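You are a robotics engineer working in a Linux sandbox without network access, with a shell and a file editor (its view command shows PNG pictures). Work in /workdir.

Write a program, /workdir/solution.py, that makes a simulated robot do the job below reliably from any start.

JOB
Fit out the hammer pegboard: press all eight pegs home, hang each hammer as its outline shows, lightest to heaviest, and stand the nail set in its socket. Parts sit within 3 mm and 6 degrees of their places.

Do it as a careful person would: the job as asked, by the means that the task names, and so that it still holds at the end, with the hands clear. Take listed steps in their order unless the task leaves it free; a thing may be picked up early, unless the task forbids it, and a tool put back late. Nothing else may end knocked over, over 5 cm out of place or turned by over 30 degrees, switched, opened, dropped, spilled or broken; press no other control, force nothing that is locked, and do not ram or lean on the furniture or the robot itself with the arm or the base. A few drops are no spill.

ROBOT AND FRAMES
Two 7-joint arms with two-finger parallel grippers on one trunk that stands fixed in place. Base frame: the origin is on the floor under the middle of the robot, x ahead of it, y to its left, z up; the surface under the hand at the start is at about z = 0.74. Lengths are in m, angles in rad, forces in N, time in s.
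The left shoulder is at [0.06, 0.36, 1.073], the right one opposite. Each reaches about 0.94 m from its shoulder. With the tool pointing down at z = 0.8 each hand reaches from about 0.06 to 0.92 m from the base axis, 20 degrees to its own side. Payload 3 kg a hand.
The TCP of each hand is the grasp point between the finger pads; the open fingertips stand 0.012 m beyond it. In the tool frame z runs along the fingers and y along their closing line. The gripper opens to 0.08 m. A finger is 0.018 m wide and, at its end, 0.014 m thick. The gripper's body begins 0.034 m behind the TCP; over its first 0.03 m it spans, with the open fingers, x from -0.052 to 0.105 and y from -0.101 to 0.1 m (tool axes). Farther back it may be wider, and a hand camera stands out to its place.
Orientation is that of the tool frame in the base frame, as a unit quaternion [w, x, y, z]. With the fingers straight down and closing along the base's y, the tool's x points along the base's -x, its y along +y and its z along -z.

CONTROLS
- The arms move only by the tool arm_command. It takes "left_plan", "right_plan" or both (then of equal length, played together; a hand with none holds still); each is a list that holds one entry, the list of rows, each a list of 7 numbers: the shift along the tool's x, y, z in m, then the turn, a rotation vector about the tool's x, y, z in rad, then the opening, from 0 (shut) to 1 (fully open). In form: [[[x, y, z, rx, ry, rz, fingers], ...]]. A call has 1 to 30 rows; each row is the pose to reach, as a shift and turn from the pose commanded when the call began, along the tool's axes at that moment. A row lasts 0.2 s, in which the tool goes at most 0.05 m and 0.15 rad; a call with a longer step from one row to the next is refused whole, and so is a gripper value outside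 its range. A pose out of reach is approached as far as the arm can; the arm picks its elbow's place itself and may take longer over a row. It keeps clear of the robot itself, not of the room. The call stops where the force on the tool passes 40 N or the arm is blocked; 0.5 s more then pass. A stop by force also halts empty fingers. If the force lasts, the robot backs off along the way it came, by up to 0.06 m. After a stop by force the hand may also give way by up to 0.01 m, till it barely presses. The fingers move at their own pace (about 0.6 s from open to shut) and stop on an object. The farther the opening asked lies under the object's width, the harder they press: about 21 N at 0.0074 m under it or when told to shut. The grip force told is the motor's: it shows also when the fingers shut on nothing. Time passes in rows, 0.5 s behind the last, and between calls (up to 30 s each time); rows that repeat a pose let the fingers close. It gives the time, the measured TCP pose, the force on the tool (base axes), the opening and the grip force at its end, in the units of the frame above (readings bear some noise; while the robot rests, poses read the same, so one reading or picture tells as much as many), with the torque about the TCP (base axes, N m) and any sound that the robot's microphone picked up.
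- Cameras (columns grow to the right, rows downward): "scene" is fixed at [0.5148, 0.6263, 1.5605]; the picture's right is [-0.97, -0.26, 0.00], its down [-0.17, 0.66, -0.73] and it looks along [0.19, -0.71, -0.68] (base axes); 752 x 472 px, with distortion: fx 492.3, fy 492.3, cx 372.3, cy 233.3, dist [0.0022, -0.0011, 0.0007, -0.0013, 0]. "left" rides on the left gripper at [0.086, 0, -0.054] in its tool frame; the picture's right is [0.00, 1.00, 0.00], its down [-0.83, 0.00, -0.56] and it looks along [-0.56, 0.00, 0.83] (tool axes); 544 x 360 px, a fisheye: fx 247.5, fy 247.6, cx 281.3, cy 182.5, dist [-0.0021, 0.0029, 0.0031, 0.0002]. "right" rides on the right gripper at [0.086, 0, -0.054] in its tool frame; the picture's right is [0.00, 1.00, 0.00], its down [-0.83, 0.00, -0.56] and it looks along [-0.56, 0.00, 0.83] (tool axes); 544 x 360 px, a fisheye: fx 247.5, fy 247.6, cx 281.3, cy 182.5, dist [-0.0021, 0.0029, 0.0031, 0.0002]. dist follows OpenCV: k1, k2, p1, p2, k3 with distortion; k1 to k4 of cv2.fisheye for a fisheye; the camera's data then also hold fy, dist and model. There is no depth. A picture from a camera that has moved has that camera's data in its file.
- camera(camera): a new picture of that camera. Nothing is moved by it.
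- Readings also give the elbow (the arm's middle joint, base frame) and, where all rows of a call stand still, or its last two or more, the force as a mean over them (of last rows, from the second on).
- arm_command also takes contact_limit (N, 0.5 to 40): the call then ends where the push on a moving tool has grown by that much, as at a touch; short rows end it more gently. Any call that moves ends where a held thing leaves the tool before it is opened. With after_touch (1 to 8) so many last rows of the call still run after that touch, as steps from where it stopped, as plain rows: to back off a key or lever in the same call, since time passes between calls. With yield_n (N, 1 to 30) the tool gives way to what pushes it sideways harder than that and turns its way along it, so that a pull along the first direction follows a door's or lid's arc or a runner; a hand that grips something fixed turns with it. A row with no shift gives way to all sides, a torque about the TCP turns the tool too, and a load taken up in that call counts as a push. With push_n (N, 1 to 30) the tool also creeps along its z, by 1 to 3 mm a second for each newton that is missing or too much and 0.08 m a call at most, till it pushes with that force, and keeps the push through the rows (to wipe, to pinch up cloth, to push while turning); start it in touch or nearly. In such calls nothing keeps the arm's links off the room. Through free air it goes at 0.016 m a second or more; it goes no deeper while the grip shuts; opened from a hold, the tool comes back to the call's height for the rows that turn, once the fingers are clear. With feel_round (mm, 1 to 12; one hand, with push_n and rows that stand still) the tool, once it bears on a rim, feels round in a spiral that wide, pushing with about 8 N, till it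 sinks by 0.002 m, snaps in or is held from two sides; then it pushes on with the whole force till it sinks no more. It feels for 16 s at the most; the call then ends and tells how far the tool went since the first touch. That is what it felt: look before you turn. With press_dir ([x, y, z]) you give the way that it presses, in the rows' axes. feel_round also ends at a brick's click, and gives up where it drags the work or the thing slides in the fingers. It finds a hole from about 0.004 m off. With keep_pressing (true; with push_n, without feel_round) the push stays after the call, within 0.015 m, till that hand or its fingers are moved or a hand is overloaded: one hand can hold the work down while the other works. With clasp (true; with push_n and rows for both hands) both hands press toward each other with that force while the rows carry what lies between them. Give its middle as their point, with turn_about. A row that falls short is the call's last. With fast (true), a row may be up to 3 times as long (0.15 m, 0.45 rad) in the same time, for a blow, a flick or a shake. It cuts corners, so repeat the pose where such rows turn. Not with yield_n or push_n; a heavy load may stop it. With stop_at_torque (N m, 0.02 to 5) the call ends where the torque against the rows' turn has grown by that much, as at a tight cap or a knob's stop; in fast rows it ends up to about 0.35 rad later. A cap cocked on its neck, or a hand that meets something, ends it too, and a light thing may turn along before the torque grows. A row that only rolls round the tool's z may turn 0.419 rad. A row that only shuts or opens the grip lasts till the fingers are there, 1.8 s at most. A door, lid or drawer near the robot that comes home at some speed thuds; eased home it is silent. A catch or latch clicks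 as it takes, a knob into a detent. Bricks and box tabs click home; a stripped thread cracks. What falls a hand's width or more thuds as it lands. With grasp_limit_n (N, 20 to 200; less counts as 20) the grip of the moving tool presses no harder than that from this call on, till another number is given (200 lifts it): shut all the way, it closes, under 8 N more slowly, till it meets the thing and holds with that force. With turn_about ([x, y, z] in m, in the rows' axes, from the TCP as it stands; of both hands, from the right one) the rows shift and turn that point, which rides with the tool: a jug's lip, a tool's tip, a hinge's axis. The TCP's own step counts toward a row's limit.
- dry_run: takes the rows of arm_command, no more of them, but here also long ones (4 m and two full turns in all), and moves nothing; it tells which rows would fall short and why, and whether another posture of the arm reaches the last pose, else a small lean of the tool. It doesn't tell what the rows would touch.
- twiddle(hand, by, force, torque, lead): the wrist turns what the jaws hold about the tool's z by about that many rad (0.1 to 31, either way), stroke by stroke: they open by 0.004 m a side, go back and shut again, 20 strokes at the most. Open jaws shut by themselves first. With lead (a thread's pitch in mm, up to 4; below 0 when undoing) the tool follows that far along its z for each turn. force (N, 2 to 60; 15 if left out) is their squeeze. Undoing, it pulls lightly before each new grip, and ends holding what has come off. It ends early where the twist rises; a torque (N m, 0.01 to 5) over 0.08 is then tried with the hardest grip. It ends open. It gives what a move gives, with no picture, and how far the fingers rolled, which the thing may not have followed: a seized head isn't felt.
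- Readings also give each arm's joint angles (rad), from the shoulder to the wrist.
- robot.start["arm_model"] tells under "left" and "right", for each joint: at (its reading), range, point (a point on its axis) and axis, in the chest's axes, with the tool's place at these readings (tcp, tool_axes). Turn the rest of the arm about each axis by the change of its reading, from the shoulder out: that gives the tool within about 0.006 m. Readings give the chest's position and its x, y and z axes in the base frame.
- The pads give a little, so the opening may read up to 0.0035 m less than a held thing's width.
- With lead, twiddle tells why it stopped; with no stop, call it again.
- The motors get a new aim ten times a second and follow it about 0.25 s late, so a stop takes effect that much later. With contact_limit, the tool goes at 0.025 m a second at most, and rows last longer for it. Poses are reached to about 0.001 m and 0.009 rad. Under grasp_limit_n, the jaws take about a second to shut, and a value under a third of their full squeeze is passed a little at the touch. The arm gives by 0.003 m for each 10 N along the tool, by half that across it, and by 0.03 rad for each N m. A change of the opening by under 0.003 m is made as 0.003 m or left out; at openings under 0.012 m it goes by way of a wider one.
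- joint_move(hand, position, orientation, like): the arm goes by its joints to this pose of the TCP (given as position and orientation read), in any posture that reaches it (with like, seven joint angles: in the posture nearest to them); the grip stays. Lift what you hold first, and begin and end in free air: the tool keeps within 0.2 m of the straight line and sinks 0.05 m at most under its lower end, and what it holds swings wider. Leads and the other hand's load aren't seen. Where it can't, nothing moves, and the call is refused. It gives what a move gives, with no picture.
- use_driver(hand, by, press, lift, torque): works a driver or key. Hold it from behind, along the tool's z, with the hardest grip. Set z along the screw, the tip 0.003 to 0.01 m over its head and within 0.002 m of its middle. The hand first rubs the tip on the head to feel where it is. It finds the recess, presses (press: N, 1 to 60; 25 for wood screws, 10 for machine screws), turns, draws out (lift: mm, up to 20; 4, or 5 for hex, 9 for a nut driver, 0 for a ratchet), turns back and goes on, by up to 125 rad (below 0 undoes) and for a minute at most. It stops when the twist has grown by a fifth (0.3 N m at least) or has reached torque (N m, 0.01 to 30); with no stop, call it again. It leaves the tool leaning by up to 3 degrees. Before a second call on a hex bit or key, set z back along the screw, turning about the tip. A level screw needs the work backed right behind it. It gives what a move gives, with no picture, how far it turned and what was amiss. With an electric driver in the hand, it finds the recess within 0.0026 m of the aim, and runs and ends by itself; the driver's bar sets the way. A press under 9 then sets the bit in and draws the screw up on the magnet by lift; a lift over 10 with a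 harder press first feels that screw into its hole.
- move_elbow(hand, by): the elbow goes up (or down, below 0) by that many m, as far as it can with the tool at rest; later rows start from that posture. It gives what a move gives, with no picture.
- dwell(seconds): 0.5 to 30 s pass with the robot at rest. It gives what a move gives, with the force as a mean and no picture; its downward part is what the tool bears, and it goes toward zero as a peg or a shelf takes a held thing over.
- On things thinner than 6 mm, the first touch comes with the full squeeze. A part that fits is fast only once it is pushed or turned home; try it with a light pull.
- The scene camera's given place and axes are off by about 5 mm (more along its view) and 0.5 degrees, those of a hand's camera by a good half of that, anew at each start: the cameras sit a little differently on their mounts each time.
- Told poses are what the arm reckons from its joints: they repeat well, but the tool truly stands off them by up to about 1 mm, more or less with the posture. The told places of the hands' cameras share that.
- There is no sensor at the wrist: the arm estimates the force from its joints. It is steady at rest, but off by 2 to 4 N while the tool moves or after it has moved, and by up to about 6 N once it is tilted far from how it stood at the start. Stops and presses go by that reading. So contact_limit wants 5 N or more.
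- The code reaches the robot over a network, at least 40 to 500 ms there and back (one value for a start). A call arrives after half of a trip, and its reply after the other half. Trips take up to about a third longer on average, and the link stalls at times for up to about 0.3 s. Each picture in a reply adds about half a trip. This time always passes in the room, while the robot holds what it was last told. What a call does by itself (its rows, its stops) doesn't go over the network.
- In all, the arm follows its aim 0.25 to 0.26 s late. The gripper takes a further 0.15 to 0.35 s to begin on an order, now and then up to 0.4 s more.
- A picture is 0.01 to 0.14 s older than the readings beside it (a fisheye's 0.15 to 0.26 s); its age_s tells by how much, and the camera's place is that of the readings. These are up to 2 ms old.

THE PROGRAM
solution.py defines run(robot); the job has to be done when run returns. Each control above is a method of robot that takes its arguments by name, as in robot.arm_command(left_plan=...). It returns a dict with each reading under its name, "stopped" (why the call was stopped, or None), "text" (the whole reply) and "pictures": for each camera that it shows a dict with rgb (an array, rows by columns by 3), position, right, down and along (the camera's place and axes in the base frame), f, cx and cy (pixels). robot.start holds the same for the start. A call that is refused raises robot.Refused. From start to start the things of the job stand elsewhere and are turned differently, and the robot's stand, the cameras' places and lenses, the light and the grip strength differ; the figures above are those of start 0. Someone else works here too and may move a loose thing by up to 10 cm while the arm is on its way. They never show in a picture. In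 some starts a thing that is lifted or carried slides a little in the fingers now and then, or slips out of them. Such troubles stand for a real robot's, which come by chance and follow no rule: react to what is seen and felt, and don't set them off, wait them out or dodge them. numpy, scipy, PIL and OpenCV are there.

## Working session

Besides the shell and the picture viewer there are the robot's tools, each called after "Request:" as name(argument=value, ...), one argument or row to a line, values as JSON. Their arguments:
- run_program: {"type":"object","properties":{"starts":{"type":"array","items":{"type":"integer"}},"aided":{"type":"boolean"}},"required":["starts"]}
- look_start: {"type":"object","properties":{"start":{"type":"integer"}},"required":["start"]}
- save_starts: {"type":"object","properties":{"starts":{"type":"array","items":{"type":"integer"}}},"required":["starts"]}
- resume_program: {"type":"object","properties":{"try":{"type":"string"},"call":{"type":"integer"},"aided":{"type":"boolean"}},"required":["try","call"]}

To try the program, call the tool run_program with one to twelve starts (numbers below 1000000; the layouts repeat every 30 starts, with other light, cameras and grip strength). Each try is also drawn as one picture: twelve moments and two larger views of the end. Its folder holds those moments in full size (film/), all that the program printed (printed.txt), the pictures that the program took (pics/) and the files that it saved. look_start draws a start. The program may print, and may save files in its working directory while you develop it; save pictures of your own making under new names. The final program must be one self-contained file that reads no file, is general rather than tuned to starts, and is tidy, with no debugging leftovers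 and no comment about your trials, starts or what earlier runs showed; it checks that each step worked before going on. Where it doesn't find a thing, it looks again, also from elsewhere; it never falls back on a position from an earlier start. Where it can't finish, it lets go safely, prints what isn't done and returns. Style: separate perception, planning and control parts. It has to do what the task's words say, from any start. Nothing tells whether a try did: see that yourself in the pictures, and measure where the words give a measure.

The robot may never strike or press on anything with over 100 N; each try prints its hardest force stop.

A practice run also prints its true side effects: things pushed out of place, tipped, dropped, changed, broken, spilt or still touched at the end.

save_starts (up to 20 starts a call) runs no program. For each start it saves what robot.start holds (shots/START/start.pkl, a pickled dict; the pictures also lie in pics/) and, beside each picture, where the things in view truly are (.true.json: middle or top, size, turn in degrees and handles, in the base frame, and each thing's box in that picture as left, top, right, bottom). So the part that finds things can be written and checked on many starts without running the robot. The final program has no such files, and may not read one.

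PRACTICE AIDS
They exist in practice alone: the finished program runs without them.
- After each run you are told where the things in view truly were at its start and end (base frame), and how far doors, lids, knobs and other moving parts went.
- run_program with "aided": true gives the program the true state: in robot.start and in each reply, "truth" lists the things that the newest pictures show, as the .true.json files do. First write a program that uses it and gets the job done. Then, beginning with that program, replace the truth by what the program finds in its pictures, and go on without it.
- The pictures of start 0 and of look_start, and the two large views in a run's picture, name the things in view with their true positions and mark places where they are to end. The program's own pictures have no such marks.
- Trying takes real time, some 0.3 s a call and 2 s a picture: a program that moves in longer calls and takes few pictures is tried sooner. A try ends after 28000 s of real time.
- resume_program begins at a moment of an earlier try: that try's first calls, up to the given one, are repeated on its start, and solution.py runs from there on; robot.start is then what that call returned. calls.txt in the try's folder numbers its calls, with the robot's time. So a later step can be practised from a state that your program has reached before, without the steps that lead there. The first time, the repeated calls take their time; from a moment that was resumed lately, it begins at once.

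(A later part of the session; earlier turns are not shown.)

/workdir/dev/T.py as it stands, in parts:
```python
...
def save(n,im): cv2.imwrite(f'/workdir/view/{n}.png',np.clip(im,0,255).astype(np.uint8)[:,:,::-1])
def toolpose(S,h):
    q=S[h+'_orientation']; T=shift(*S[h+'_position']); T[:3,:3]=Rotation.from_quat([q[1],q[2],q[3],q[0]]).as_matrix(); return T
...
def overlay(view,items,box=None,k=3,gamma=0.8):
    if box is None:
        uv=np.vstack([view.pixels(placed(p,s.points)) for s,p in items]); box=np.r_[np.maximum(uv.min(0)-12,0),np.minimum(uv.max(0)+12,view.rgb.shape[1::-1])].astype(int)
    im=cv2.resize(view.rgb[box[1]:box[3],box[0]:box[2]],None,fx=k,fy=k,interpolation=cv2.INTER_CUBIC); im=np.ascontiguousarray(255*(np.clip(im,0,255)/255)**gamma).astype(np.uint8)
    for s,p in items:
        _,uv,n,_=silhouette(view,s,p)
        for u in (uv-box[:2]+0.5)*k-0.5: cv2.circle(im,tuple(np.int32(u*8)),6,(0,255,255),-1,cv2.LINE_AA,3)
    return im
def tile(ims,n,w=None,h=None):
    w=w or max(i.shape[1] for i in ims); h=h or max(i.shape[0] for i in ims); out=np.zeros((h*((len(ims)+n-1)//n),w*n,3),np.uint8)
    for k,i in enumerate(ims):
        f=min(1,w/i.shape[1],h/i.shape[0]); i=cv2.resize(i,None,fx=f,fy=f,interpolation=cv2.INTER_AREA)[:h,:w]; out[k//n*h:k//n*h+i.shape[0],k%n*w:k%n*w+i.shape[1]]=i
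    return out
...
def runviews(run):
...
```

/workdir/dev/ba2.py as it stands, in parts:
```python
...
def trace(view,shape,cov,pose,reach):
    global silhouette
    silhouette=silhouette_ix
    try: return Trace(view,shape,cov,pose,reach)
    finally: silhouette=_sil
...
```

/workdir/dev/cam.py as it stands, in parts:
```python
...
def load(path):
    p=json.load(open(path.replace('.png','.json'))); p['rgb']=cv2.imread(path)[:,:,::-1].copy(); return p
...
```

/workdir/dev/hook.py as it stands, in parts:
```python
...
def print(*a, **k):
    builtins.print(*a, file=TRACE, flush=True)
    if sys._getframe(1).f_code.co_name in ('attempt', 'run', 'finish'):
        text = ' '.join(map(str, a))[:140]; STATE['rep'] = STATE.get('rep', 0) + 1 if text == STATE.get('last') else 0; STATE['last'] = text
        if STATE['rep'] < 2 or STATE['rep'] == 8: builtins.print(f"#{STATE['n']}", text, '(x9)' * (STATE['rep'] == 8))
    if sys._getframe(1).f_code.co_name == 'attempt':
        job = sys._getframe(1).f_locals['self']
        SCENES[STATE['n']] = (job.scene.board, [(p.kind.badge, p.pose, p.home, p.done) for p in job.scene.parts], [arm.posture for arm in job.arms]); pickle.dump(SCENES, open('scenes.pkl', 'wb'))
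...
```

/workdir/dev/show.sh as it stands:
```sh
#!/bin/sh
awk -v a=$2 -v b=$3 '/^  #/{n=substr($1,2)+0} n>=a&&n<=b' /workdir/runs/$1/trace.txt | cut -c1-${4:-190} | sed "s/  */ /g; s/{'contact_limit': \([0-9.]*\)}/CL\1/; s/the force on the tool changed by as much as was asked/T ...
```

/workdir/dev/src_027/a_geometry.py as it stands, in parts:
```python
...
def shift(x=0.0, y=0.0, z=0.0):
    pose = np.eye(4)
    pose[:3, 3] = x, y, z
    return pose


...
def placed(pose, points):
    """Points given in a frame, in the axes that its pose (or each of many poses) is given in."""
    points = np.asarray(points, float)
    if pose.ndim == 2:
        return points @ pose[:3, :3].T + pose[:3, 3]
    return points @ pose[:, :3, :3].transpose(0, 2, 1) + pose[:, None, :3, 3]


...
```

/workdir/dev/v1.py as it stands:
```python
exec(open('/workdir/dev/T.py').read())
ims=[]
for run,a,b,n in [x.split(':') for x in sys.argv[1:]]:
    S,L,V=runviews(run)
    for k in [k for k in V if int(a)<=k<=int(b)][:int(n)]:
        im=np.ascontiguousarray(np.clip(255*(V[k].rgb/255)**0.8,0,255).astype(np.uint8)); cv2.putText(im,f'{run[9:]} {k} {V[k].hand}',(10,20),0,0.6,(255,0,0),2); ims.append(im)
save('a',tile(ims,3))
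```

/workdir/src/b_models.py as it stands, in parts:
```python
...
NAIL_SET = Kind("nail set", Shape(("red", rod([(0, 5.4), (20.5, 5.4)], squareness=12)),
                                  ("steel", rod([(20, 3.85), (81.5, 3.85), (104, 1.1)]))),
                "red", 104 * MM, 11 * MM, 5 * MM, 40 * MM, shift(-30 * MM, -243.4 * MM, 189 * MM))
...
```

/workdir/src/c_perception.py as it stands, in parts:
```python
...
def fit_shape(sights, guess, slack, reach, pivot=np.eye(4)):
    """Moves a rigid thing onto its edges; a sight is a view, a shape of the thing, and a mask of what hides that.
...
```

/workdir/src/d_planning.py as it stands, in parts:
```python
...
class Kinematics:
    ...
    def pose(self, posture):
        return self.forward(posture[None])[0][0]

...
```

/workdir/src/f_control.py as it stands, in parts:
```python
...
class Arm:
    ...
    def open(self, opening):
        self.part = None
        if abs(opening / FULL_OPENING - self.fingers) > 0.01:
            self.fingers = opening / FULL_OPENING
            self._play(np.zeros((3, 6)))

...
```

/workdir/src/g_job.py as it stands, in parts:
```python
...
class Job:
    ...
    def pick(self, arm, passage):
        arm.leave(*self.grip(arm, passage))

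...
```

```bash
cd /workdir && export OMP_NUM_THREADS=1 && cat > dev/y10.py <<'EOF'
exec(open('/workdir/dev/T.py').read())
for run in sys.argv[1:]:
    S,L=pickle.load(open(glob.glob(f'/workdir/runs/{run}/log.pkl')[0],'rb')); o=[]
    for i,(n,kw,r) in enumerate(L):
        h='left' if 'left_plan' in kw else 'right'
        if n=='arm_command' and len(kw[h+'_plan'][0])==5 and not np.any(kw[h+'_plan'][0]): pick=toolpose(r,h)
        if 'heard: snap' in r.get('text','') and n=='arm_command':
            x=toolpose(r,h)[:3,:3]@pick[:3,:3].T@[0,1,0]; o.append(f'{np.degrees(np.arctan2(x[1],x[2])):.1f}/{np.degrees(x[0]):.1f}')
    print(run,o)
EOF
python3 dev/y10.py 029_start13 030_start53023 027_start43083 030_start55065; dev/show.sh 030_start53023 355 392 200; dev/show.sh 030_start57107 430 468 200
```

```text
029_start13 ['105.2/-0.5', '-29.8/-0.3', '15.3/-0.3', '-29.8/-0.3', '14.8/-0.1', '-149.9/-0.4', '74.8/0.2', '29.7/-0.3']
030_start53023 ['105.4/0.0', '-30.4/-0.0', '-75.2/0.4', '90.0/0.3', '-44.8/-0.2', '89.9/0.3', '74.5/0.3', '29.4/0.1']
027_start43083 ['104.6/0.1', '-29.9/-0.2', '-75.4/0.2', '90.1/0.3', '-45.3/0.3', '-0.1/-0.2', '74.7/-0.2', '30.2/0.0']
030_start55065 ['-45.4/-0.5', '-0.7/0.3', '-15.2/-0.3', '-180.0/-0.3', '-105.1/0.2', '-150.4/-0.3', '75.0/0.9', '29.8/-0.0']
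 #355 t=743 arm_c r [ 762.6 -192.4 956.8] F[-0.5, 4.0, 3.5] o34.6 
 #356 t=745 joint r [ 747.7 -247.4 920. ] F[0.5, 2.5, 3.0] o34.6 
 #357 t=746 joint r [ 735.1 -295.7 887.2] F[-0.7, 1.0, 2.2] o34.6 
 #358 t=748 joint r [ 723.2 -343.3 855.1] F[0.4, 0.7, 0.2] o34.6 
 #359 t=750 joint r [ 712.8 -383.8 827.6] F[1.5, 1.8, 1.1] o34.6 
seen ['re 0.88/1.00']
update red [ 0. -0.6 1.2 0.1 -0. -0. ] 
gap 3.7
 #362 t=754 arm_c r [ 719.5 -384.1 793.1] F[-0.2, 0.3, 1.3] o34.6 CL15 
 #363 t=758 arm_c r [ 724.3 -384.4 759.2] F[-0.2, -0.5, 0.3] o34.6 CL9.0 
 #364 t=760 arm_c r [ 724.3 -384.4 759.2] F[-0.1, -0.2, 0.5] o10.2 
 #365 t=761 arm_c r [ 724.1 -384.5 768.1] F[-0.2, 0.6, -0.2] o10.2 
 #366 t=762 arm_c r [ 724.3 -384.5 779.1] F[0.2, 1.4, -0.7] o10.2 
 #367 t=764 arm_c r [ 724.1 -384.3 824.7] F[0.1, -0.2, 0.1] o0.0 the held thing left the tool 
nail set: it slipped out of the fingers
 #368 t=766 arm_c r [ 724.7 -384.4 838.7] F[1.0, 1.5, 0.9] o0.0 
 #369 t=768 joint r [ 521.4 -447.7 1034.5] F[0.3, -0.4, 0.7] o0.0 
 #370 t=770 joint r [ 349.9 -500.7 1200. ] F[0.8, 0.0, 0.3] o0.0 
 #371 t=773 joint l [ 519.3 312.8 1088.5] F[0.3, 0.7, -0.4] o43.5 
 #372 t=775 joint l [688.8 124.8 975.5] F[0.7, 0.8, -0.7] o43.5 
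search_resting red s=0.79 v=0.42 w=0.73 (1.4s)
seen 
update red FOUND 
plan_fetch None (1.8s)
plan_relay None (4.6s)
best_choice right cost 1.73 (6.6s)
 #375 t=794 arm_c r [ 349.8 -500. 1200.2] F[-0.8, 0.4, 0.4] o34.9 
 #376 t=797 joint l [ 505.5 327.7 1096.8] F[0.2, 0.6, -1.3] o43.5 
 #377 t=799 joint l [ 350.3 499.8 1199.7] F[1.4, 0.9, -2.2] o43.5 
 #378 t=801 joint r [ 517.7 -471. 1040.4] F[-0.4, 0.4, 0.0] o34.9 
 #379 t=803 joint r [ 685.5 -441.3 880.6] F[0.5, -1.6, 0.7] o34.9 
 #380 t=806 arm_c r [ 741.5 -442.2 824.3] F[-0.6, 0.4, 0.9] o34.9 
search_resting red s=0.71 v=0.63 w=0.68 (1.4s)
seen ['re 0.18/1.00']
update red [ 0. -2.6 -0.6 117.4 -0. -0. ] 
nail set: things lie otherwise than they did
plan_fetch None (1.1s)
plan_relay None (3.1s)
best_choice None (7.6s)
best_choice None (1.3s)
best_choice None (5.2s)
 #383 t=831 arm_c r [ 685.3 -442. 879.7] F[0.7, -0.3, 0.5] o34.9 
 #384 t=832 joint r [ 683.3 -417.8 883.7] F[-0.6, 0.1, -0.1] o34.9 
 #385 t=834 joint r [ 681.4 -392.8 888.1] F[0.7, 0.1, 0.7] o34.9 
 #386 t=836 joint r [ 678.5 -367.2 891.9] F[-1.4, 0.2, 0.4] o34.9 
search_resting red s=0.75 v=1.00 w=0.58 (1.5s)
seen ['re 0.28/1.00']
update red [ 0. -3.3 6.1 -7.3 0. 0. ] 
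nail set: no grasp takes it home
plan_fetch None (1.7s)
plan_relay None (5.0s)
best_choice None (9.4s)
best_choice None (1.3s)
best_choice None (4.2s)
 #389 t=862 joint r [ 678.9 -379.8 892.3] F[0.0, 0.3, 0.5] o34.9 
seen ['re 0.79/1.00']
update red [ 0. -0.1 1.1 1.2 -0. -0. ] 
nail set: no grasp takes it home
plan_fetch None (1.7s)
plan_relay None (4.4s)
best_choice None (9.5s)
best_choice None (1.2s)
best_choice None (4.0s)
 #392 t=888 joint r [ 714.7 -379.1 894.8] F[0.8, -0.7, 0.1] o34.9 
seen ['re 0.78/1.00']
update red [ 0. 0.1 -2. -2.2 0. -0. ] 
nail set: no grasp takes it home
plan_fetch None (1.8s)
plan_relay None (4.5s)
best_choice None (8.0s)
best_choice None (1.1s)
best_choice None (3.1s)
 #431 t=858 arm_c r [ 810.8 -191.9 957. ] F[-1.2, -4.7, 1.7] o34.7 
 #432 t=860 joint r [ 797.5 -248.5 918.7] F[0.4, -5.1, 0.6] o34.7 
 #433 t=862 joint r [ 785.4 -296.3 886.6] F[0.7, -4.2, 1.8] o34.7 
 #434 t=863 joint r [ 773.2 -344.2 854.5] F[0.8, -1.5, -0.3] o34.7 
 #435 t=865 joint r [ 763.8 -384.3 828.4] F[0.0, 0.1, 0.4] o34.7 
seen ['re 0.92/1.00']
update red [ 0. 0.3 -0.2 -0.4 -0. 0. ] 
gap 3.0
 #438 t=868 arm_c r [ 768.4 -383.7 793.2] F[0.2, -1.1, 1.0] o34.7 CL15 
 #439 t=873 arm_c r [ 773.6 -383.3 758.6] F[1.8, -0.1, -0.7] o34.7 CL9.0 
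 #440 t=875 arm_c r [ 773.7 -383.8 758.5] F[0.6, -1.8, 0.9] o10.4 
 #441 t=876 arm_c r [ 773.6 -383.2 768.3] F[-0.2, -0.1, -3.1] o10.4 
 #442 t=877 arm_c r [ 773.7 -383.8 778.5] F[0.0, -1.2, -1.8] o10.4 
 #443 t=879 arm_c r [ 773.4 -383.9 838.8] F[-1.3, -1.7, -0.4] o10.4 
 #444 t=881 joint r [ 782.8 -353.3 872.6] F[0.0, -3.0, -2.6] o10.4 
 #445 t=883 joint r [ 792.4 -321.6 906.6] F[-0.2, -2.4, -0.9] o10.4 
 #446 t=885 joint r [ 794.9 -318. 911.7] F[0.3, -3.4, 0.9] o0.0 dq 0.52 the held thing left the tool ['heard: thud, thud']
nail set: it slipped out of the fingers
 #447 t=887 joint r [ 665.2 -371.8 995.7] F[-1.1, -3.2, 1.1] o0.0 
 #448 t=888 joint r [ 498. -440.2 1103.5] F[-0.6, -3.1, 0.0] o0.0 
 #449 t=890 joint r [ 349.4 -500. 1200.2] F[0.0, -2.2, 0.6] o0.0 
 #450 t=892 joint l [ 478.9 375.2 1125.3] F[2.1, -1.2, 2.0] o42.1 
 #451 t=894 joint l [ 607.7 250.6 1050.7] F[-0.3, 1.1, 0.8] o42.1 
 #452 t=895 joint l [736. 125.9 975.2] F[0.9, -0.8, -0.9] o42.1 
search_resting red s=0.96 v=1.00 w=0.85 (0.7s)
seen 
update red FOUND 
plan_fetch None (0.6s)
plan_relay None (2.0s)
best_choice None (3.8s)
best_choice None (0.6s)
best_choice None (1.3s)
 #455 t=910 joint l [ 527.4 328.2 1097.8] F[-0.4, 1.2, 0.9] o42.1 
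 #456 t=911 joint l [ 350. 499.8 1199.8] F[0.4, -0.4, 1.0] o42.1 
 #457 t=914 joint r [ 498.2 -407.7 1098.8] F[-2.0, 0.0, -0.1] o0.0 
 #458 t=916 joint r [ 648.3 -314. 997.7] F[-1.0, -1.1, -0.6] o0.0 
 #459 t=917 joint r [ 797.4 -221.8 896.8] F[-1.6, -1.7, -0.6] o0.0 
 #460 t=919 arm_c r [ 814.7 -221. 879.7] F[-0.3, -3.6, -0.2] o0.0 
seen ['re 0.98/1.00']
update red [ 0. -0.2 0.3 0.1 -0. 0. ] 
nail set: no grasp takes it home
plan_fetch None (0.9s)
plan_relay None (3.3s)
best_choice None (4.9s)
best_choice None (0.7s)
best_choice None (1.5s)
 #463 t=935 arm_c r [ 797.8 -220.3 896.4] F[0.5, -2.9, -0.5] o0.0 
 #464 t=936 joint r [ 797.9 -221.4 896.5] F[0.5, -3.0, 0.1] o0.0 
 #465 t=937 arm_c r [ 814.8 -221.4 879.1] F[-0.6, -4.1, -0.3] o0.0 
seen ['re 0.98/1.00']
update red [ 0. -0.1 0.1 -0. -0. -0. ] 
nail set: no grasp takes it home
plan_fetch None (1.0s)
plan_relay None (2.5s)
best_choice None (5.0s)
best_choice None (0.7s)
best_choice None (1.5s)
 #468 t=952 arm_c r [ 797.2 -222.3 897. ] F[-0.5, -1.9, 0.9] o0.0 
```

```bash
cd /workdir && cat > dev/y11.py <<'EOF'
import glob,re,numpy as np,collections
n=collections.Counter()
for d in sorted(glob.glob('/workdir/runs/0*/trace.txt')):
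    r=d.split('/')[-2]
    if r[:3] not in('018','020','024','027','029','030','025','026','023','022'): continue
    last=0
    for l in open(d):
        m=re.match(r'\s+#(\d+)',l)
        if m: last=m.group(1)
        m=re.match(r'fit_held (\w+) s=(\S+).*moved \[(.*?)\]',l)
        if m:
            v=np.array(m.group(3).split(),float); n[m.group(1)]+=1
            if (abs(v[0])>4.5 or abs(v[2])>4.5 or abs(v[4])>7) and float(m.group(2))>0.7: print(r,last,m.group(1),m.group(2),v[[0,2,4]])
print(n)
EOF
python3 dev/y11.py
```

```text
018_start1020 371 black 0.89 [-0.1  1.5  9.2]
018_start1020 417 white 0.90 [ 4.1  0.8 19.9]
018_start10214 330 black 0.90 [-1.   2.1 14.6]
018_start10214 360 white 0.94 [0.2 0.3 7.1]
018_start11236 376 white 0.95 [-0.7  0.7 12.7]
018_start2041 343 black 0.93 [-1.9  2.1 14.7]
018_start3063 356 white 0.96 [0.3 0.7 7.5]
018_start4085 344 black 0.88 [-0.1  0.7  8.9]
018_start5107 307 black 0.88 [ 1.1  2.2 15.5]
018_start5107 337 white 0.96 [ 0.2  1.6 12.3]
018_start6128 310 black 0.90 [-1.7  0.9 12.5]
018_start6128 340 white 0.96 [-0.1  0.1  7.1]
018_start7149 370 green 0.87 [ 4.4  5.8 10.6]
018_start7149 433 white 0.97 [ 0.3  1.2 12.6]
018_start8171 321 black 0.91 [ 0.3  1.7 15.4]
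018_start8171 351 white 0.96 [0.5 0.2 8. ]
018_start9193 340 white 0.97 [ 0.6 -0.   7.3]
020_start13506 340 white 0.99 [-0.3  0.1 12.5]
020_start14622 329 black 0.88 [0.3 0.5 9.3]
020_start14622 385 white 0.94 [-1.8  1.5 11.9]
020_start15735 358 black 0.92 [-0.   0.9  7.2]
020_start15735 387 white 0.98 [-0.9  0.8 12.1]
020_start17961 308 black 0.92 [-2.1  1.  13.3]
020_start17961 359 white 0.95 [-0.3  1.2  7.2]
020_start19072 329 black 0.88 [-2.1  0.9 13.4]
020_start19072 378 white 0.92 [ 0.3  0.8 12.1]
020_start20183 318 black 0.91 [-1.   1.6 14.5]
020_start20183 346 white 0.95 [-0.2  0.3 11.9]
020_start21294 373 black 0.92 [-0.5  2.1 15.4]
020_start21294 401 white 0.94 [0.6 1.4 7.6]
020_start22405 154 walnut 0.88 [ 1.2 -4.7 -0.7]
020_start22405 349 black 0.92 [ 0.3  2.6 15.7]
020_start22405 377 white 0.96 [0.4 1.5 7.4]
020_start23517 312 black 0.88 [ 1.1  3.  15.4]
020_start23517 343 white 0.96 [2.3 0.4 7.3]
020_start24628 321 black 0.91 [-0.4  0.5  8.7]
020_start24628 370 white 0.94 [0.6 1.4 8.5]
020_start25739 326 black 0.94 [ 2.1  2.4 17.3]
020_start25739 358 white 0.97 [-0.3  0.9  8.1]
022_start0 277 green 0.73 [ 0.4 23.   0.1]
022_start10 487 white 0.97 [-0.9  0.8 12.7]
023_start0 278 walnut 0.97 [ 2.3  2.3 11.7]
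023_start0 493 black 0.89 [ 1.3 -0.4 17.9]
023_start11 264 walnut 0.92 [ -8.1 -18.2  28.4]
023_start11 399 black 0.92 [-1.5  1.9 14.7]
023_start11 429 white 0.96 [ 0.7 -2.7  9. ]
023_start13 400 black 0.91 [-3.   1.2 12.6]
023_start5 434 white 0.96 [-0.1 -0.3  7.2]
023_start7 690 black 0.91 [ 1.9 -0.3 11.5]
024_start16850 365 black 0.88 [-1.8  1.9 14.7]
024_start17961 247 yellow 0.98 [ 1.2 -5.   1.6]
024_start17961 307 black 0.92 [-2.4  0.8 12.9]
024_start17961 356 white 0.97 [-1.   0.1  7.1]
024_start30014 331 black 0.90 [ 0.3  2.4 15. ]
024_start30014 361 white 0.94 [ 0.6  0.5 12.3]
024_start31015 384 white 0.98 [-0.7  1.2 12.6]
024_start32056 379 white 0.97 [ 0.4 -2.  14.4]
024_start33107 422 white 0.94 [-0.2  1.1  7.6]
024_start34128 375 white 0.87 [-0.4  1.9 14.6]
024_start35149 376 white 0.94 [-1.   0.6 13.3]
024_start36200 368 black 0.90 [-1.   2.  14.7]
024_start36200 396 white 0.94 [0.4 1.  7.8]
024_start37222 378 white 0.97 [-0.3  0.3 12.8]
024_start38274 371 black 0.88 [-0.8  0.8  9.9]
024_start38274 400 white 0.95 [0.3 0.1 7.2]
024_start39295 381 white 0.94 [ 0.1 -0.  10.8]
025_start1 393 black 0.92 [0.2 1.2 9.1]
025_start6 332 black 0.93 [-1.1  0.7 14.1]
025_start6 399 white 0.96 [-0.2  0.6 13.2]
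025_start8 335 black 0.92 [-2.1  1.2 13.1]
025_start8 388 white 0.95 [-1.   0.2 10.9]
025_start9 392 black 0.92 [-0.3  2.6 15.9]
026_start1 415 black 0.91 [-0.3  0.   7.1]
026_start1 444 white 0.95 [-1.  -0.3 10. ]
026_start10 350 green 0.78 [-0.3  9.2  0.3]
026_start10 400 black 0.91 [ 0.3 -5.2  3.4]
026_start10 452 white 0.94 [-0.7  0.5  7.5]
026_start2 570 black 0.90 [-1.5  2.  15. ]
026_start2 598 white 0.93 [ 1.1  0.9 13.3]
026_start4 461 white 0.95 [  5.1  -0.4 -26.2]
026_start4 489 white 0.97 [-2.2  1.5 12.7]
026_start4 614 black 0.93 [-0.1  1.2  8. ]
026_start6 276 yellow 0.74 [ 4.9 -3.1 -7.7]
026_start6 364 black 0.91 [-1.3  0.7 13.8]
026_start9 425 white 0.92 [ 0.5  0.5 12.2]
027_start40020 346 black 0.86 [-1.   0.7 11.2]
027_start41041 378 white 0.88 [-0.7  0.7 11.6]
027_start42062 324 black 0.72 [-2.   0.4 12.6]
027_start42062 356 white 0.96 [-2.2 -0.2 11.6]
027_start43083 326 black 0.93 [ 0.8 -7.1  2.3]
027_start43083 356 white 0.96 [-0.5 -1.  11.8]
027_start44104 273 green 0.93 [-1.2  1.1  8.3]
027_start44104 330 black 0.92 [-0.4  1.9 14.7]
027_start44104 393 white 0.90 [-1.8  1.  13.9]
027_start45125 374 white 0.93 [0.8 0.5 7.3]
027_start46146 313 black 0.89 [-1.   1.  10.8]
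027_start46146 344 white 0.92 [-1.5 -0.4 10.8]
027_start47167 307 black 0.89 [-2.8  0.5 12.4]
027_start47167 337 white 0.95 [-1.   1.2 11.7]
027_start48188 306 black 0.91 [0.2 0.3 8.3]
027_start48188 336 white 0.95 [0.3 0.4 7.7]
027_start49209 361 white 0.95 [-0.6  0.8 12. ]
027_start50230 346 black 0.91 [-0.6  1.8 14.8]
027_start50230 377 white 0.97 [-0.4 -0.3  7.1]
027_start51251 303 green 0.89 [6.3 2.2 2.4]
027_start51251 355 black 0.88 [-1.1  2.  14.4]
029_start13 348 black 0.92 [-3.1  1.  12.7]
029_start13 385 white 0.90 [0.7 0.6 7.9]
029_start51251 368 black 0.89 [-1.   2.4 14.5]
029_start51251 404 white 0.95 [ 1.1 -0.3  8.8]
029_start51251 438 red 0.90 [ 4.3 -1.1 -8.1]
030_start52002 375 white 0.97 [-1.7  1.2 12.6]
030_start53023 344 white 0.88 [-0.8  1.4 12. ]
030_start54044 329 black 0.89 [-1.1  1.8 14.5]
030_start55065 271 yellow 0.96 [2.2 6.1 0.3]
030_start55065 358 black 0.88 [ 1.1  3.  16.5]
030_start55065 387 white 0.93 [1.1 0.8 7.7]
030_start56086 381 white 0.98 [-1.9  0.5 12.8]
030_start57107 420 white 0.94 [-0.3  0.9  7.8]
030_start58128 326 black 0.90 [-1.3  1.3 13.8]
030_start58128 374 white 0.97 [-0.9  0.2 13.6]
030_start59149 373 white 0.90 [ 4.3 -4.6 18.4]
030_start60170 366 black 0.91 [-1.2  2.2 15.2]
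030_start60170 396 white 0.94 [0.9 0.5 7.1]
030_start61191 307 black 0.92 [-1.4  0.8 13.6]
030_start61191 356 white 0.94 [-1.2  0.7 12.4]
030_start62212 329 black 0.89 [ 0.3  1.2 10.3]
030_start62212 378 white 0.98 [-0.7  0.9 12.1]
030_start63233 343 black 0.92 [-2.6  1.2 12.3]
030_start63233 371 white 0.98 [-2.6  0.3 10.6]
Counter({'walnut': 672, 'green': 198, 'yellow': 118, 'black': 107, 'white': 93, 'red': 78})
```

```bash
cd /workdir && export OMP_NUM_THREADS=1 && python3 dev/v1.py 030_start53023:380:395:4 030_start57107:458:468:2
```

```text
(no output)
```

View /workdir/view/a.png

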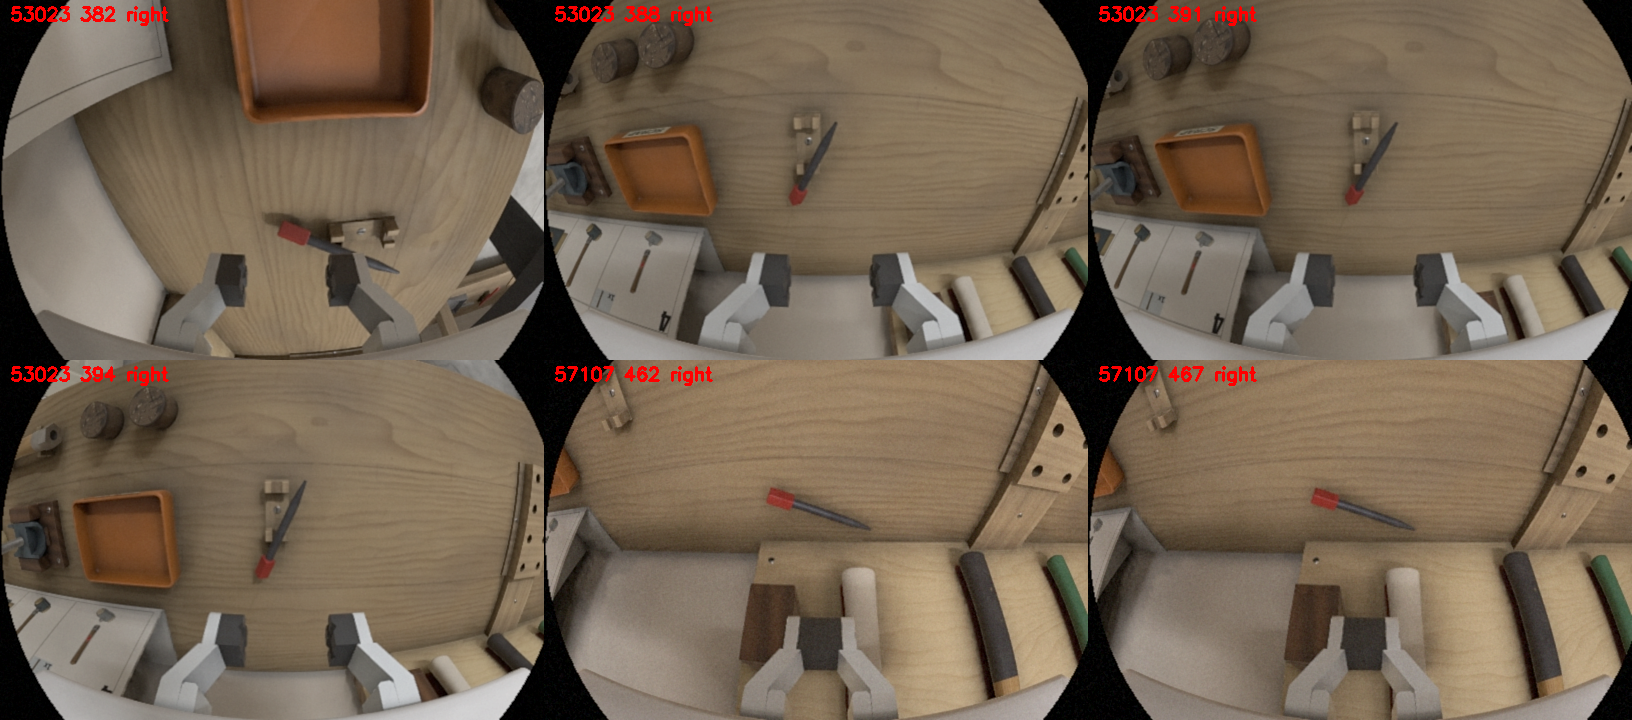

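```bash
cd /workdir && export OMP_NUM_THREADS=1 && cat dev/h1.py; cat dev/z2.py; cat dev/x_slip.py; cat > dev/y12.py <<'EOF'
exec(open('/workdir/dev/h1.py').read().split('if __name__')[0]) if 0 else exec(open('/workdir/dev/T.py').read())
S,L,V=runviews('030_start53023')
sc=pickle.load(open('/workdir/runs/030_start53023/scenes.pkl','rb'))
b,parts,_=sc[391]; pose=parts[-1][1]; k=NAIL_SET; mid=shift(z=-0.052)
def d(f): return f'{f.support:.2f} {f.weakest:.2f} mid {(placed(f.pose,(0,0,-0.052))*1000).round(1)} tilt {np.degrees(np.arcsin(f.pose[2,2])):.1f} head {np.degrees(np.arctan2(*f.pose[1::-1,2])):.1f} roll {np.degrees(f.pose[2,1]):.0f}'
print([x for x in V if x>367][:10], (placed(pose,(0,0,-0.052))*1000))
ims=[]
for ks in ([374],[382],[388],[391],[394],[388,394],[382,388],[374,388]):
    sights=[(V[n],k.shape,V[n].fingers) for n in ks]
    flat=fit_shape(sights,pose,[0,0.01,0.01,0.06,0,0],10,mid); print(ks,'flat',d(flat))
    for sl in ([0.008,0.01,0.01,0.06,0.08,0],[0.015,0.01,0.01,0.06,0.25,0.3]):
        f=fit_shape(sights,flat.pose,sl,10,mid); print('    ',d(f))
    ims.append(overlay(V[ks[-1]],[(k.shape,f.pose)],k=4))
save('a',tile(ims,4))
EOF
python3 dev/y12.py
```

```text
exec(open('/workdir/dev/T.py').read())
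KB={k.badge:k for k in HAMMERS+[PEG,NAIL_SET]}
def scene_of(run,n):
    Z=pickle.load(open(glob.glob(f'/workdir/runs/{run}*/scenes.pkl')[0],'rb')); b,parts,Q=Z[n]
    return Scene(b,[Part(KB[k],p,h,d) for k,p,h,d in parts]),Q
CASES=[('025_start1',259,'yellow'),('025_start2',257,'yellow'),('025_start2',362,'black'),('025_start4',306,'green'),('025_start4',373,'black'),('025_start6',264,'yellow'),('025_start9',281,'yellow')]
if __name__=='__main__':
    ims=[]
    for run,n,key in CASES:
        S,L,V=runviews(run); sc,Q=scene_of(run,n); v=V[max(k for k in V if k<=n)]
        items=[(p.shape,p.pose) for p in sc.standing() if p.kind in HAMMERS and p.home is None and v.range_to(p.shape,p.pose)<0.3]
        ims.append(overlay(v,items,(60,20,500,340),1,0.8)); p=[p for p in sc.parts if p.kind.badge==key][0]; loc=inv(sc.board)@p.pose
        print(run,n,key,(loc[:3,3]*1000).round(),loc[:3,2].round(2),loc[:3,0].round(2))
    save('a',tile(ims,3))
# offline: random lying poses of a dropped part; which plan exists?
src=open('/workdir/dev/q3.py').read().split('def sim')[0]; exec(src)
def setup(s,key,rng):
    S=start(s); K={h:Kinematics(S['arm_model'][h],S['chest position']) for h in('left','right')}
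    PK={h:rest_posture(K[h],np.array(S[h+'_joint angles'])) for h in K}
    sc=true_scene(s); b=sc.board
    n=7 if key=='peg' else 8
    order=list(rng.permutation(8))
    for k in range(n): p=sc.parts[order[k]]; p.home=PEG_HOMES[k]; p.pose=b@p.home; p.done=True
    if key=='peg': part=sc.parts[order[n]]; home=PEG_HOMES[n]
    else:
        i=list(KINDS).index(key); part=sc.parts[8+i]; home=part.kind.home
        for p in sc.parts[8:8+i]: p.home=p.kind.home; p.pose=b@p.home; p.done=True
    part.pose=None; room=Room(sc); kind=part.kind
    while True:
        y=rng.uniform(-0.25,0.25) if key=='peg' else rng.uniform(-0.42,-0.15) if key=='nail' else home[1,3]+rng.uniform(-0.15,0.15)
        pose=laid_down(b,kind,b@shift(rng.uniform(-0.3,-0.005),y)@turn(z=rng.uniform(-np.pi,np.pi))@LYING@shift(z=kind.balance))
        pts=placed(pose,kind.skin); loc=placed(inv(b),pts)
        if room.gaps(pts[None])[0]>0 and np.ptp(top_under(loc))<0.005: break
    part.pose=pose
    def planners():
        P={}
        for h in K:
            r=Room(sc); g='left' if h=='right' else 'right'; r.add_arm(K[g],PK[g]); P[h]=Planner(K[h],PK[h],r)
        return P
    return sc,part,home,planners
def sim(a):
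    key,seed=a; rng=np.random.default_rng(seed); s=seed%30
    sc,part,home,planners=setup(s,key,rng); b=sc.board; t0=time.time()
    loc=inv(b)@part.pose; c=placed(loc,(0,0,-part.kind.balance))
    o=f'{key} {seed} ({c[0]*1000:.0f},{c[1]*1000:.0f}) {np.degrees(np.arctan2(loc[1,2],loc[0,2])):.0f}:'
    for _ in range(5):
        if plan_fetch(planners(),[part],home,b): o+=' fetch'; break
        r=plan_relay(planners(),part,sc)
        if r and key=='peg' and not is_upright(r[2][0][0]): o+=' lay'+'E'*int(abs(r[1].grasp[2,1])>.9); part.pose=b@planners()[r[0]].best([laying_passage(part,p,r[1].grasp,b,c) for p,c in r[2]]).goal; continue
        if r:
            o+=' relay'
            if key=='peg' and len(sys.argv)>3: g=r[1].grasp; o+=f'_{np.arcsin(g[2,2]):.2f}_{int(g[1,1]<0)}_'
            break
        d=best_choice(planners(),sliding_passages(part,b,Room(sc)))
        if not d: o+=' NONE'; break
        name='drag' if d[1].grips else 'rake'
        new=d[1].poses[-1]@inv(d[1].grasp); o+=f' {name[:4]}{distance(new,part.pose)*1000:.0f}'; part.pose=new
    else: o+=' NONE'
    return o+f' {time.time()-t0:.0f}s'
if __name__=='__main__':
    from multiprocessing import Pool
    with Pool(2) as P: R=P.map(sim,[(sys.argv[1],k) for k in range(int(sys.argv[2]))],1)
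    from collections import Counter
    print(Counter(' '.join(w.rstrip('0123456789') for w in r.split(':')[1].split()[:-1]) for r in R))
    print(' | '.join(r.split(' ',1)[1].rsplit(' ',1)[0].replace(' NONE','') for r in R if 'NONE' in r)); print('ok',np.mean(['NONE' not in r for r in R]),'max time',max(int(r.split()[-1][:-1]) for r in R))

# ---------------- experiment: open the fingers on purpose on the way home, then let the job recover ----------------
def run(robot):
    STATE['truth'] = robot.start.get('truth'); spy = Spy(robot)
    rng = np.random.default_rng(int(abs(robot.start['left_position'][0]) * 1e4) + SEED)
    plan = DROPS(rng); count = {}; armed = {}
    _take = Job.take
    def take(self, parts, home):
        _take(self, parts, home); arm = self.carrier; key = arm.part.kind.badge; count[key] = count.get(key, 0) + 1
        armed.clear()
        if count[key] in plan.get(key, ()): armed[arm] = int(rng.integers(1, 4))
        return arm
    Job.take = take
    _call = Arm._call
    def call(self, control, **kw):
        if self in armed and self.part and ('position' in kw or 'seconds' in kw):
            armed[self] -= 1
            if armed[self] <= 0 or 'seconds' in kw:
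                del armed[self]
                where = inv(job.scene.board) @ self.pose @ inv(self.grasp)
                builtins.print(f"#{STATE['n']} DROP", self.part.kind.badge, (where[:3, 3] * 1000).round()); print('DROP')
                spy.arm_command(**{f'{self.side}_plan': [[[0, 0, 0, 0, 0, 0, 0.8]] * 6]})
                spy.arm_command(**{f'{self.side}_plan': [[[0, 0, 0, 0, 0, 0, 0]] * 5]})
        return _call(self, control, **kw)
    Arm._call = call
    for name in ('slide', 'lay'):
        def mk(f, name):
            def g(self, arm, *a, **k):
                builtins.print(f"#{STATE['n']}", name, (arm.part or a[0].part).kind.badge, '' if name == 'lay' else 'drag' if a[0].grips else 'rake'); return f(self, arm, *a, **k)
            return g
        setattr(Job, name, mk(getattr(Job, name), name))
    job = Job(spy)
    try: job.run()
    except Exception: traceback.print_exc(file=sys.stdout)
    pickle.dump((robot.start, LOG), open('log.pkl', 'wb'))
    print('calls', STATE['n'], 't', STATE['t'], 'cpu', time.process_time())
SEED = 1
DROPS = lambda rng: {k: [1] for k in rng.choice(['yellow', 'green', 'black', 'white'], 2, replace=False)}
[374, 382, 388, 391, 394, 398, 402, 405, 409, 412] [ 706.2685 -379.2706  745.    ]
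[374] flat 0.72 0.66 mid [ 702.2 -372.1  745. ] tilt 0.0 head -26.9 roll 0
     0.69 0.67 mid [ 701.9 -372.8  744.4] tilt -1.6 head -26.8 roll 0
     0.74 0.73 mid [ 702.3 -372.8  744.5] tilt -2.8 head -27.4 roll -3
[382] flat 0.36 0.22 mid [ 706.8 -382.   745. ] tilt 0.0 head -27.5 roll 0
     0.36 0.24 mid [ 707.  -382.7  746.1] tilt -0.5 head -27.6 roll -0
     0.27 0.22 mid [ 706.8 -385.   746.3] tilt 4.4 head -28.3 roll 6
[388] flat 0.76 0.58 mid [ 704.8 -379.6  745. ] tilt 0.0 head -25.8 roll 0
     0.81 0.65 mid [ 707.  -381.3  748. ] tilt -7.9 head -24.3 roll 0
     0.96 0.96 mid [ 705.2 -381.7  753.3] tilt -12.0 head -23.7 roll -29
[391] flat 0.81 0.52 mid [ 706.2 -379.2  745. ] tilt 0.0 head -27.0 roll 0
     0.84 0.58 mid [ 707.6 -380.6  746.9] tilt -6.1 head -25.4 roll 0
     0.94 0.94 mid [ 703.2 -381.8  758.2] tilt -14.1 head -23.3 roll -16
[394] flat 0.78 0.68 mid [ 703.7 -380.1  745. ] tilt 0.0 head -24.6 roll -0
     0.79 0.75 mid [ 703.  -380.4  749.4] tilt -3.6 head -24.2 roll 0
     0.95 0.87 mid [ 702.5 -381.2  757.5] tilt -12.9 head -23.3 roll -25
[388, 394] flat 0.69 0.63 mid [ 703.7 -379.8  745. ] tilt 0.0 head -24.4 roll -0
     0.80 0.72 mid [ 703.2 -381.4  756.6] tilt -12.4 head -23.4 roll 0
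     0.97 0.97 mid [ 703.3 -381.5  756.8] tilt -13.8 head -23.2 roll -27
[382, 388] flat 0.50 0.36 mid [ 704.4 -379.7  745. ] tilt 0.0 head -27.3 roll 0
     0.54 0.39 mid [ 707.  -380.7  744.9] tilt -4.4 head -25.2 roll 0
     0.60 0.41 mid [ 707.4 -381.2  746.4] tilt -6.6 head -24.6 roll -13
[374, 388] flat 0.71 0.55 mid [ 704.7 -379.6  745. ] tilt 0.0 head -25.9 roll 0
     0.76 0.66 mid [ 709.9 -381.1  741.2] tilt -3.3 head -25.1 roll 0
     0.86 0.81 mid [ 710.  -381.3  741.1] tilt -4.4 head -25.2 roll -34
```

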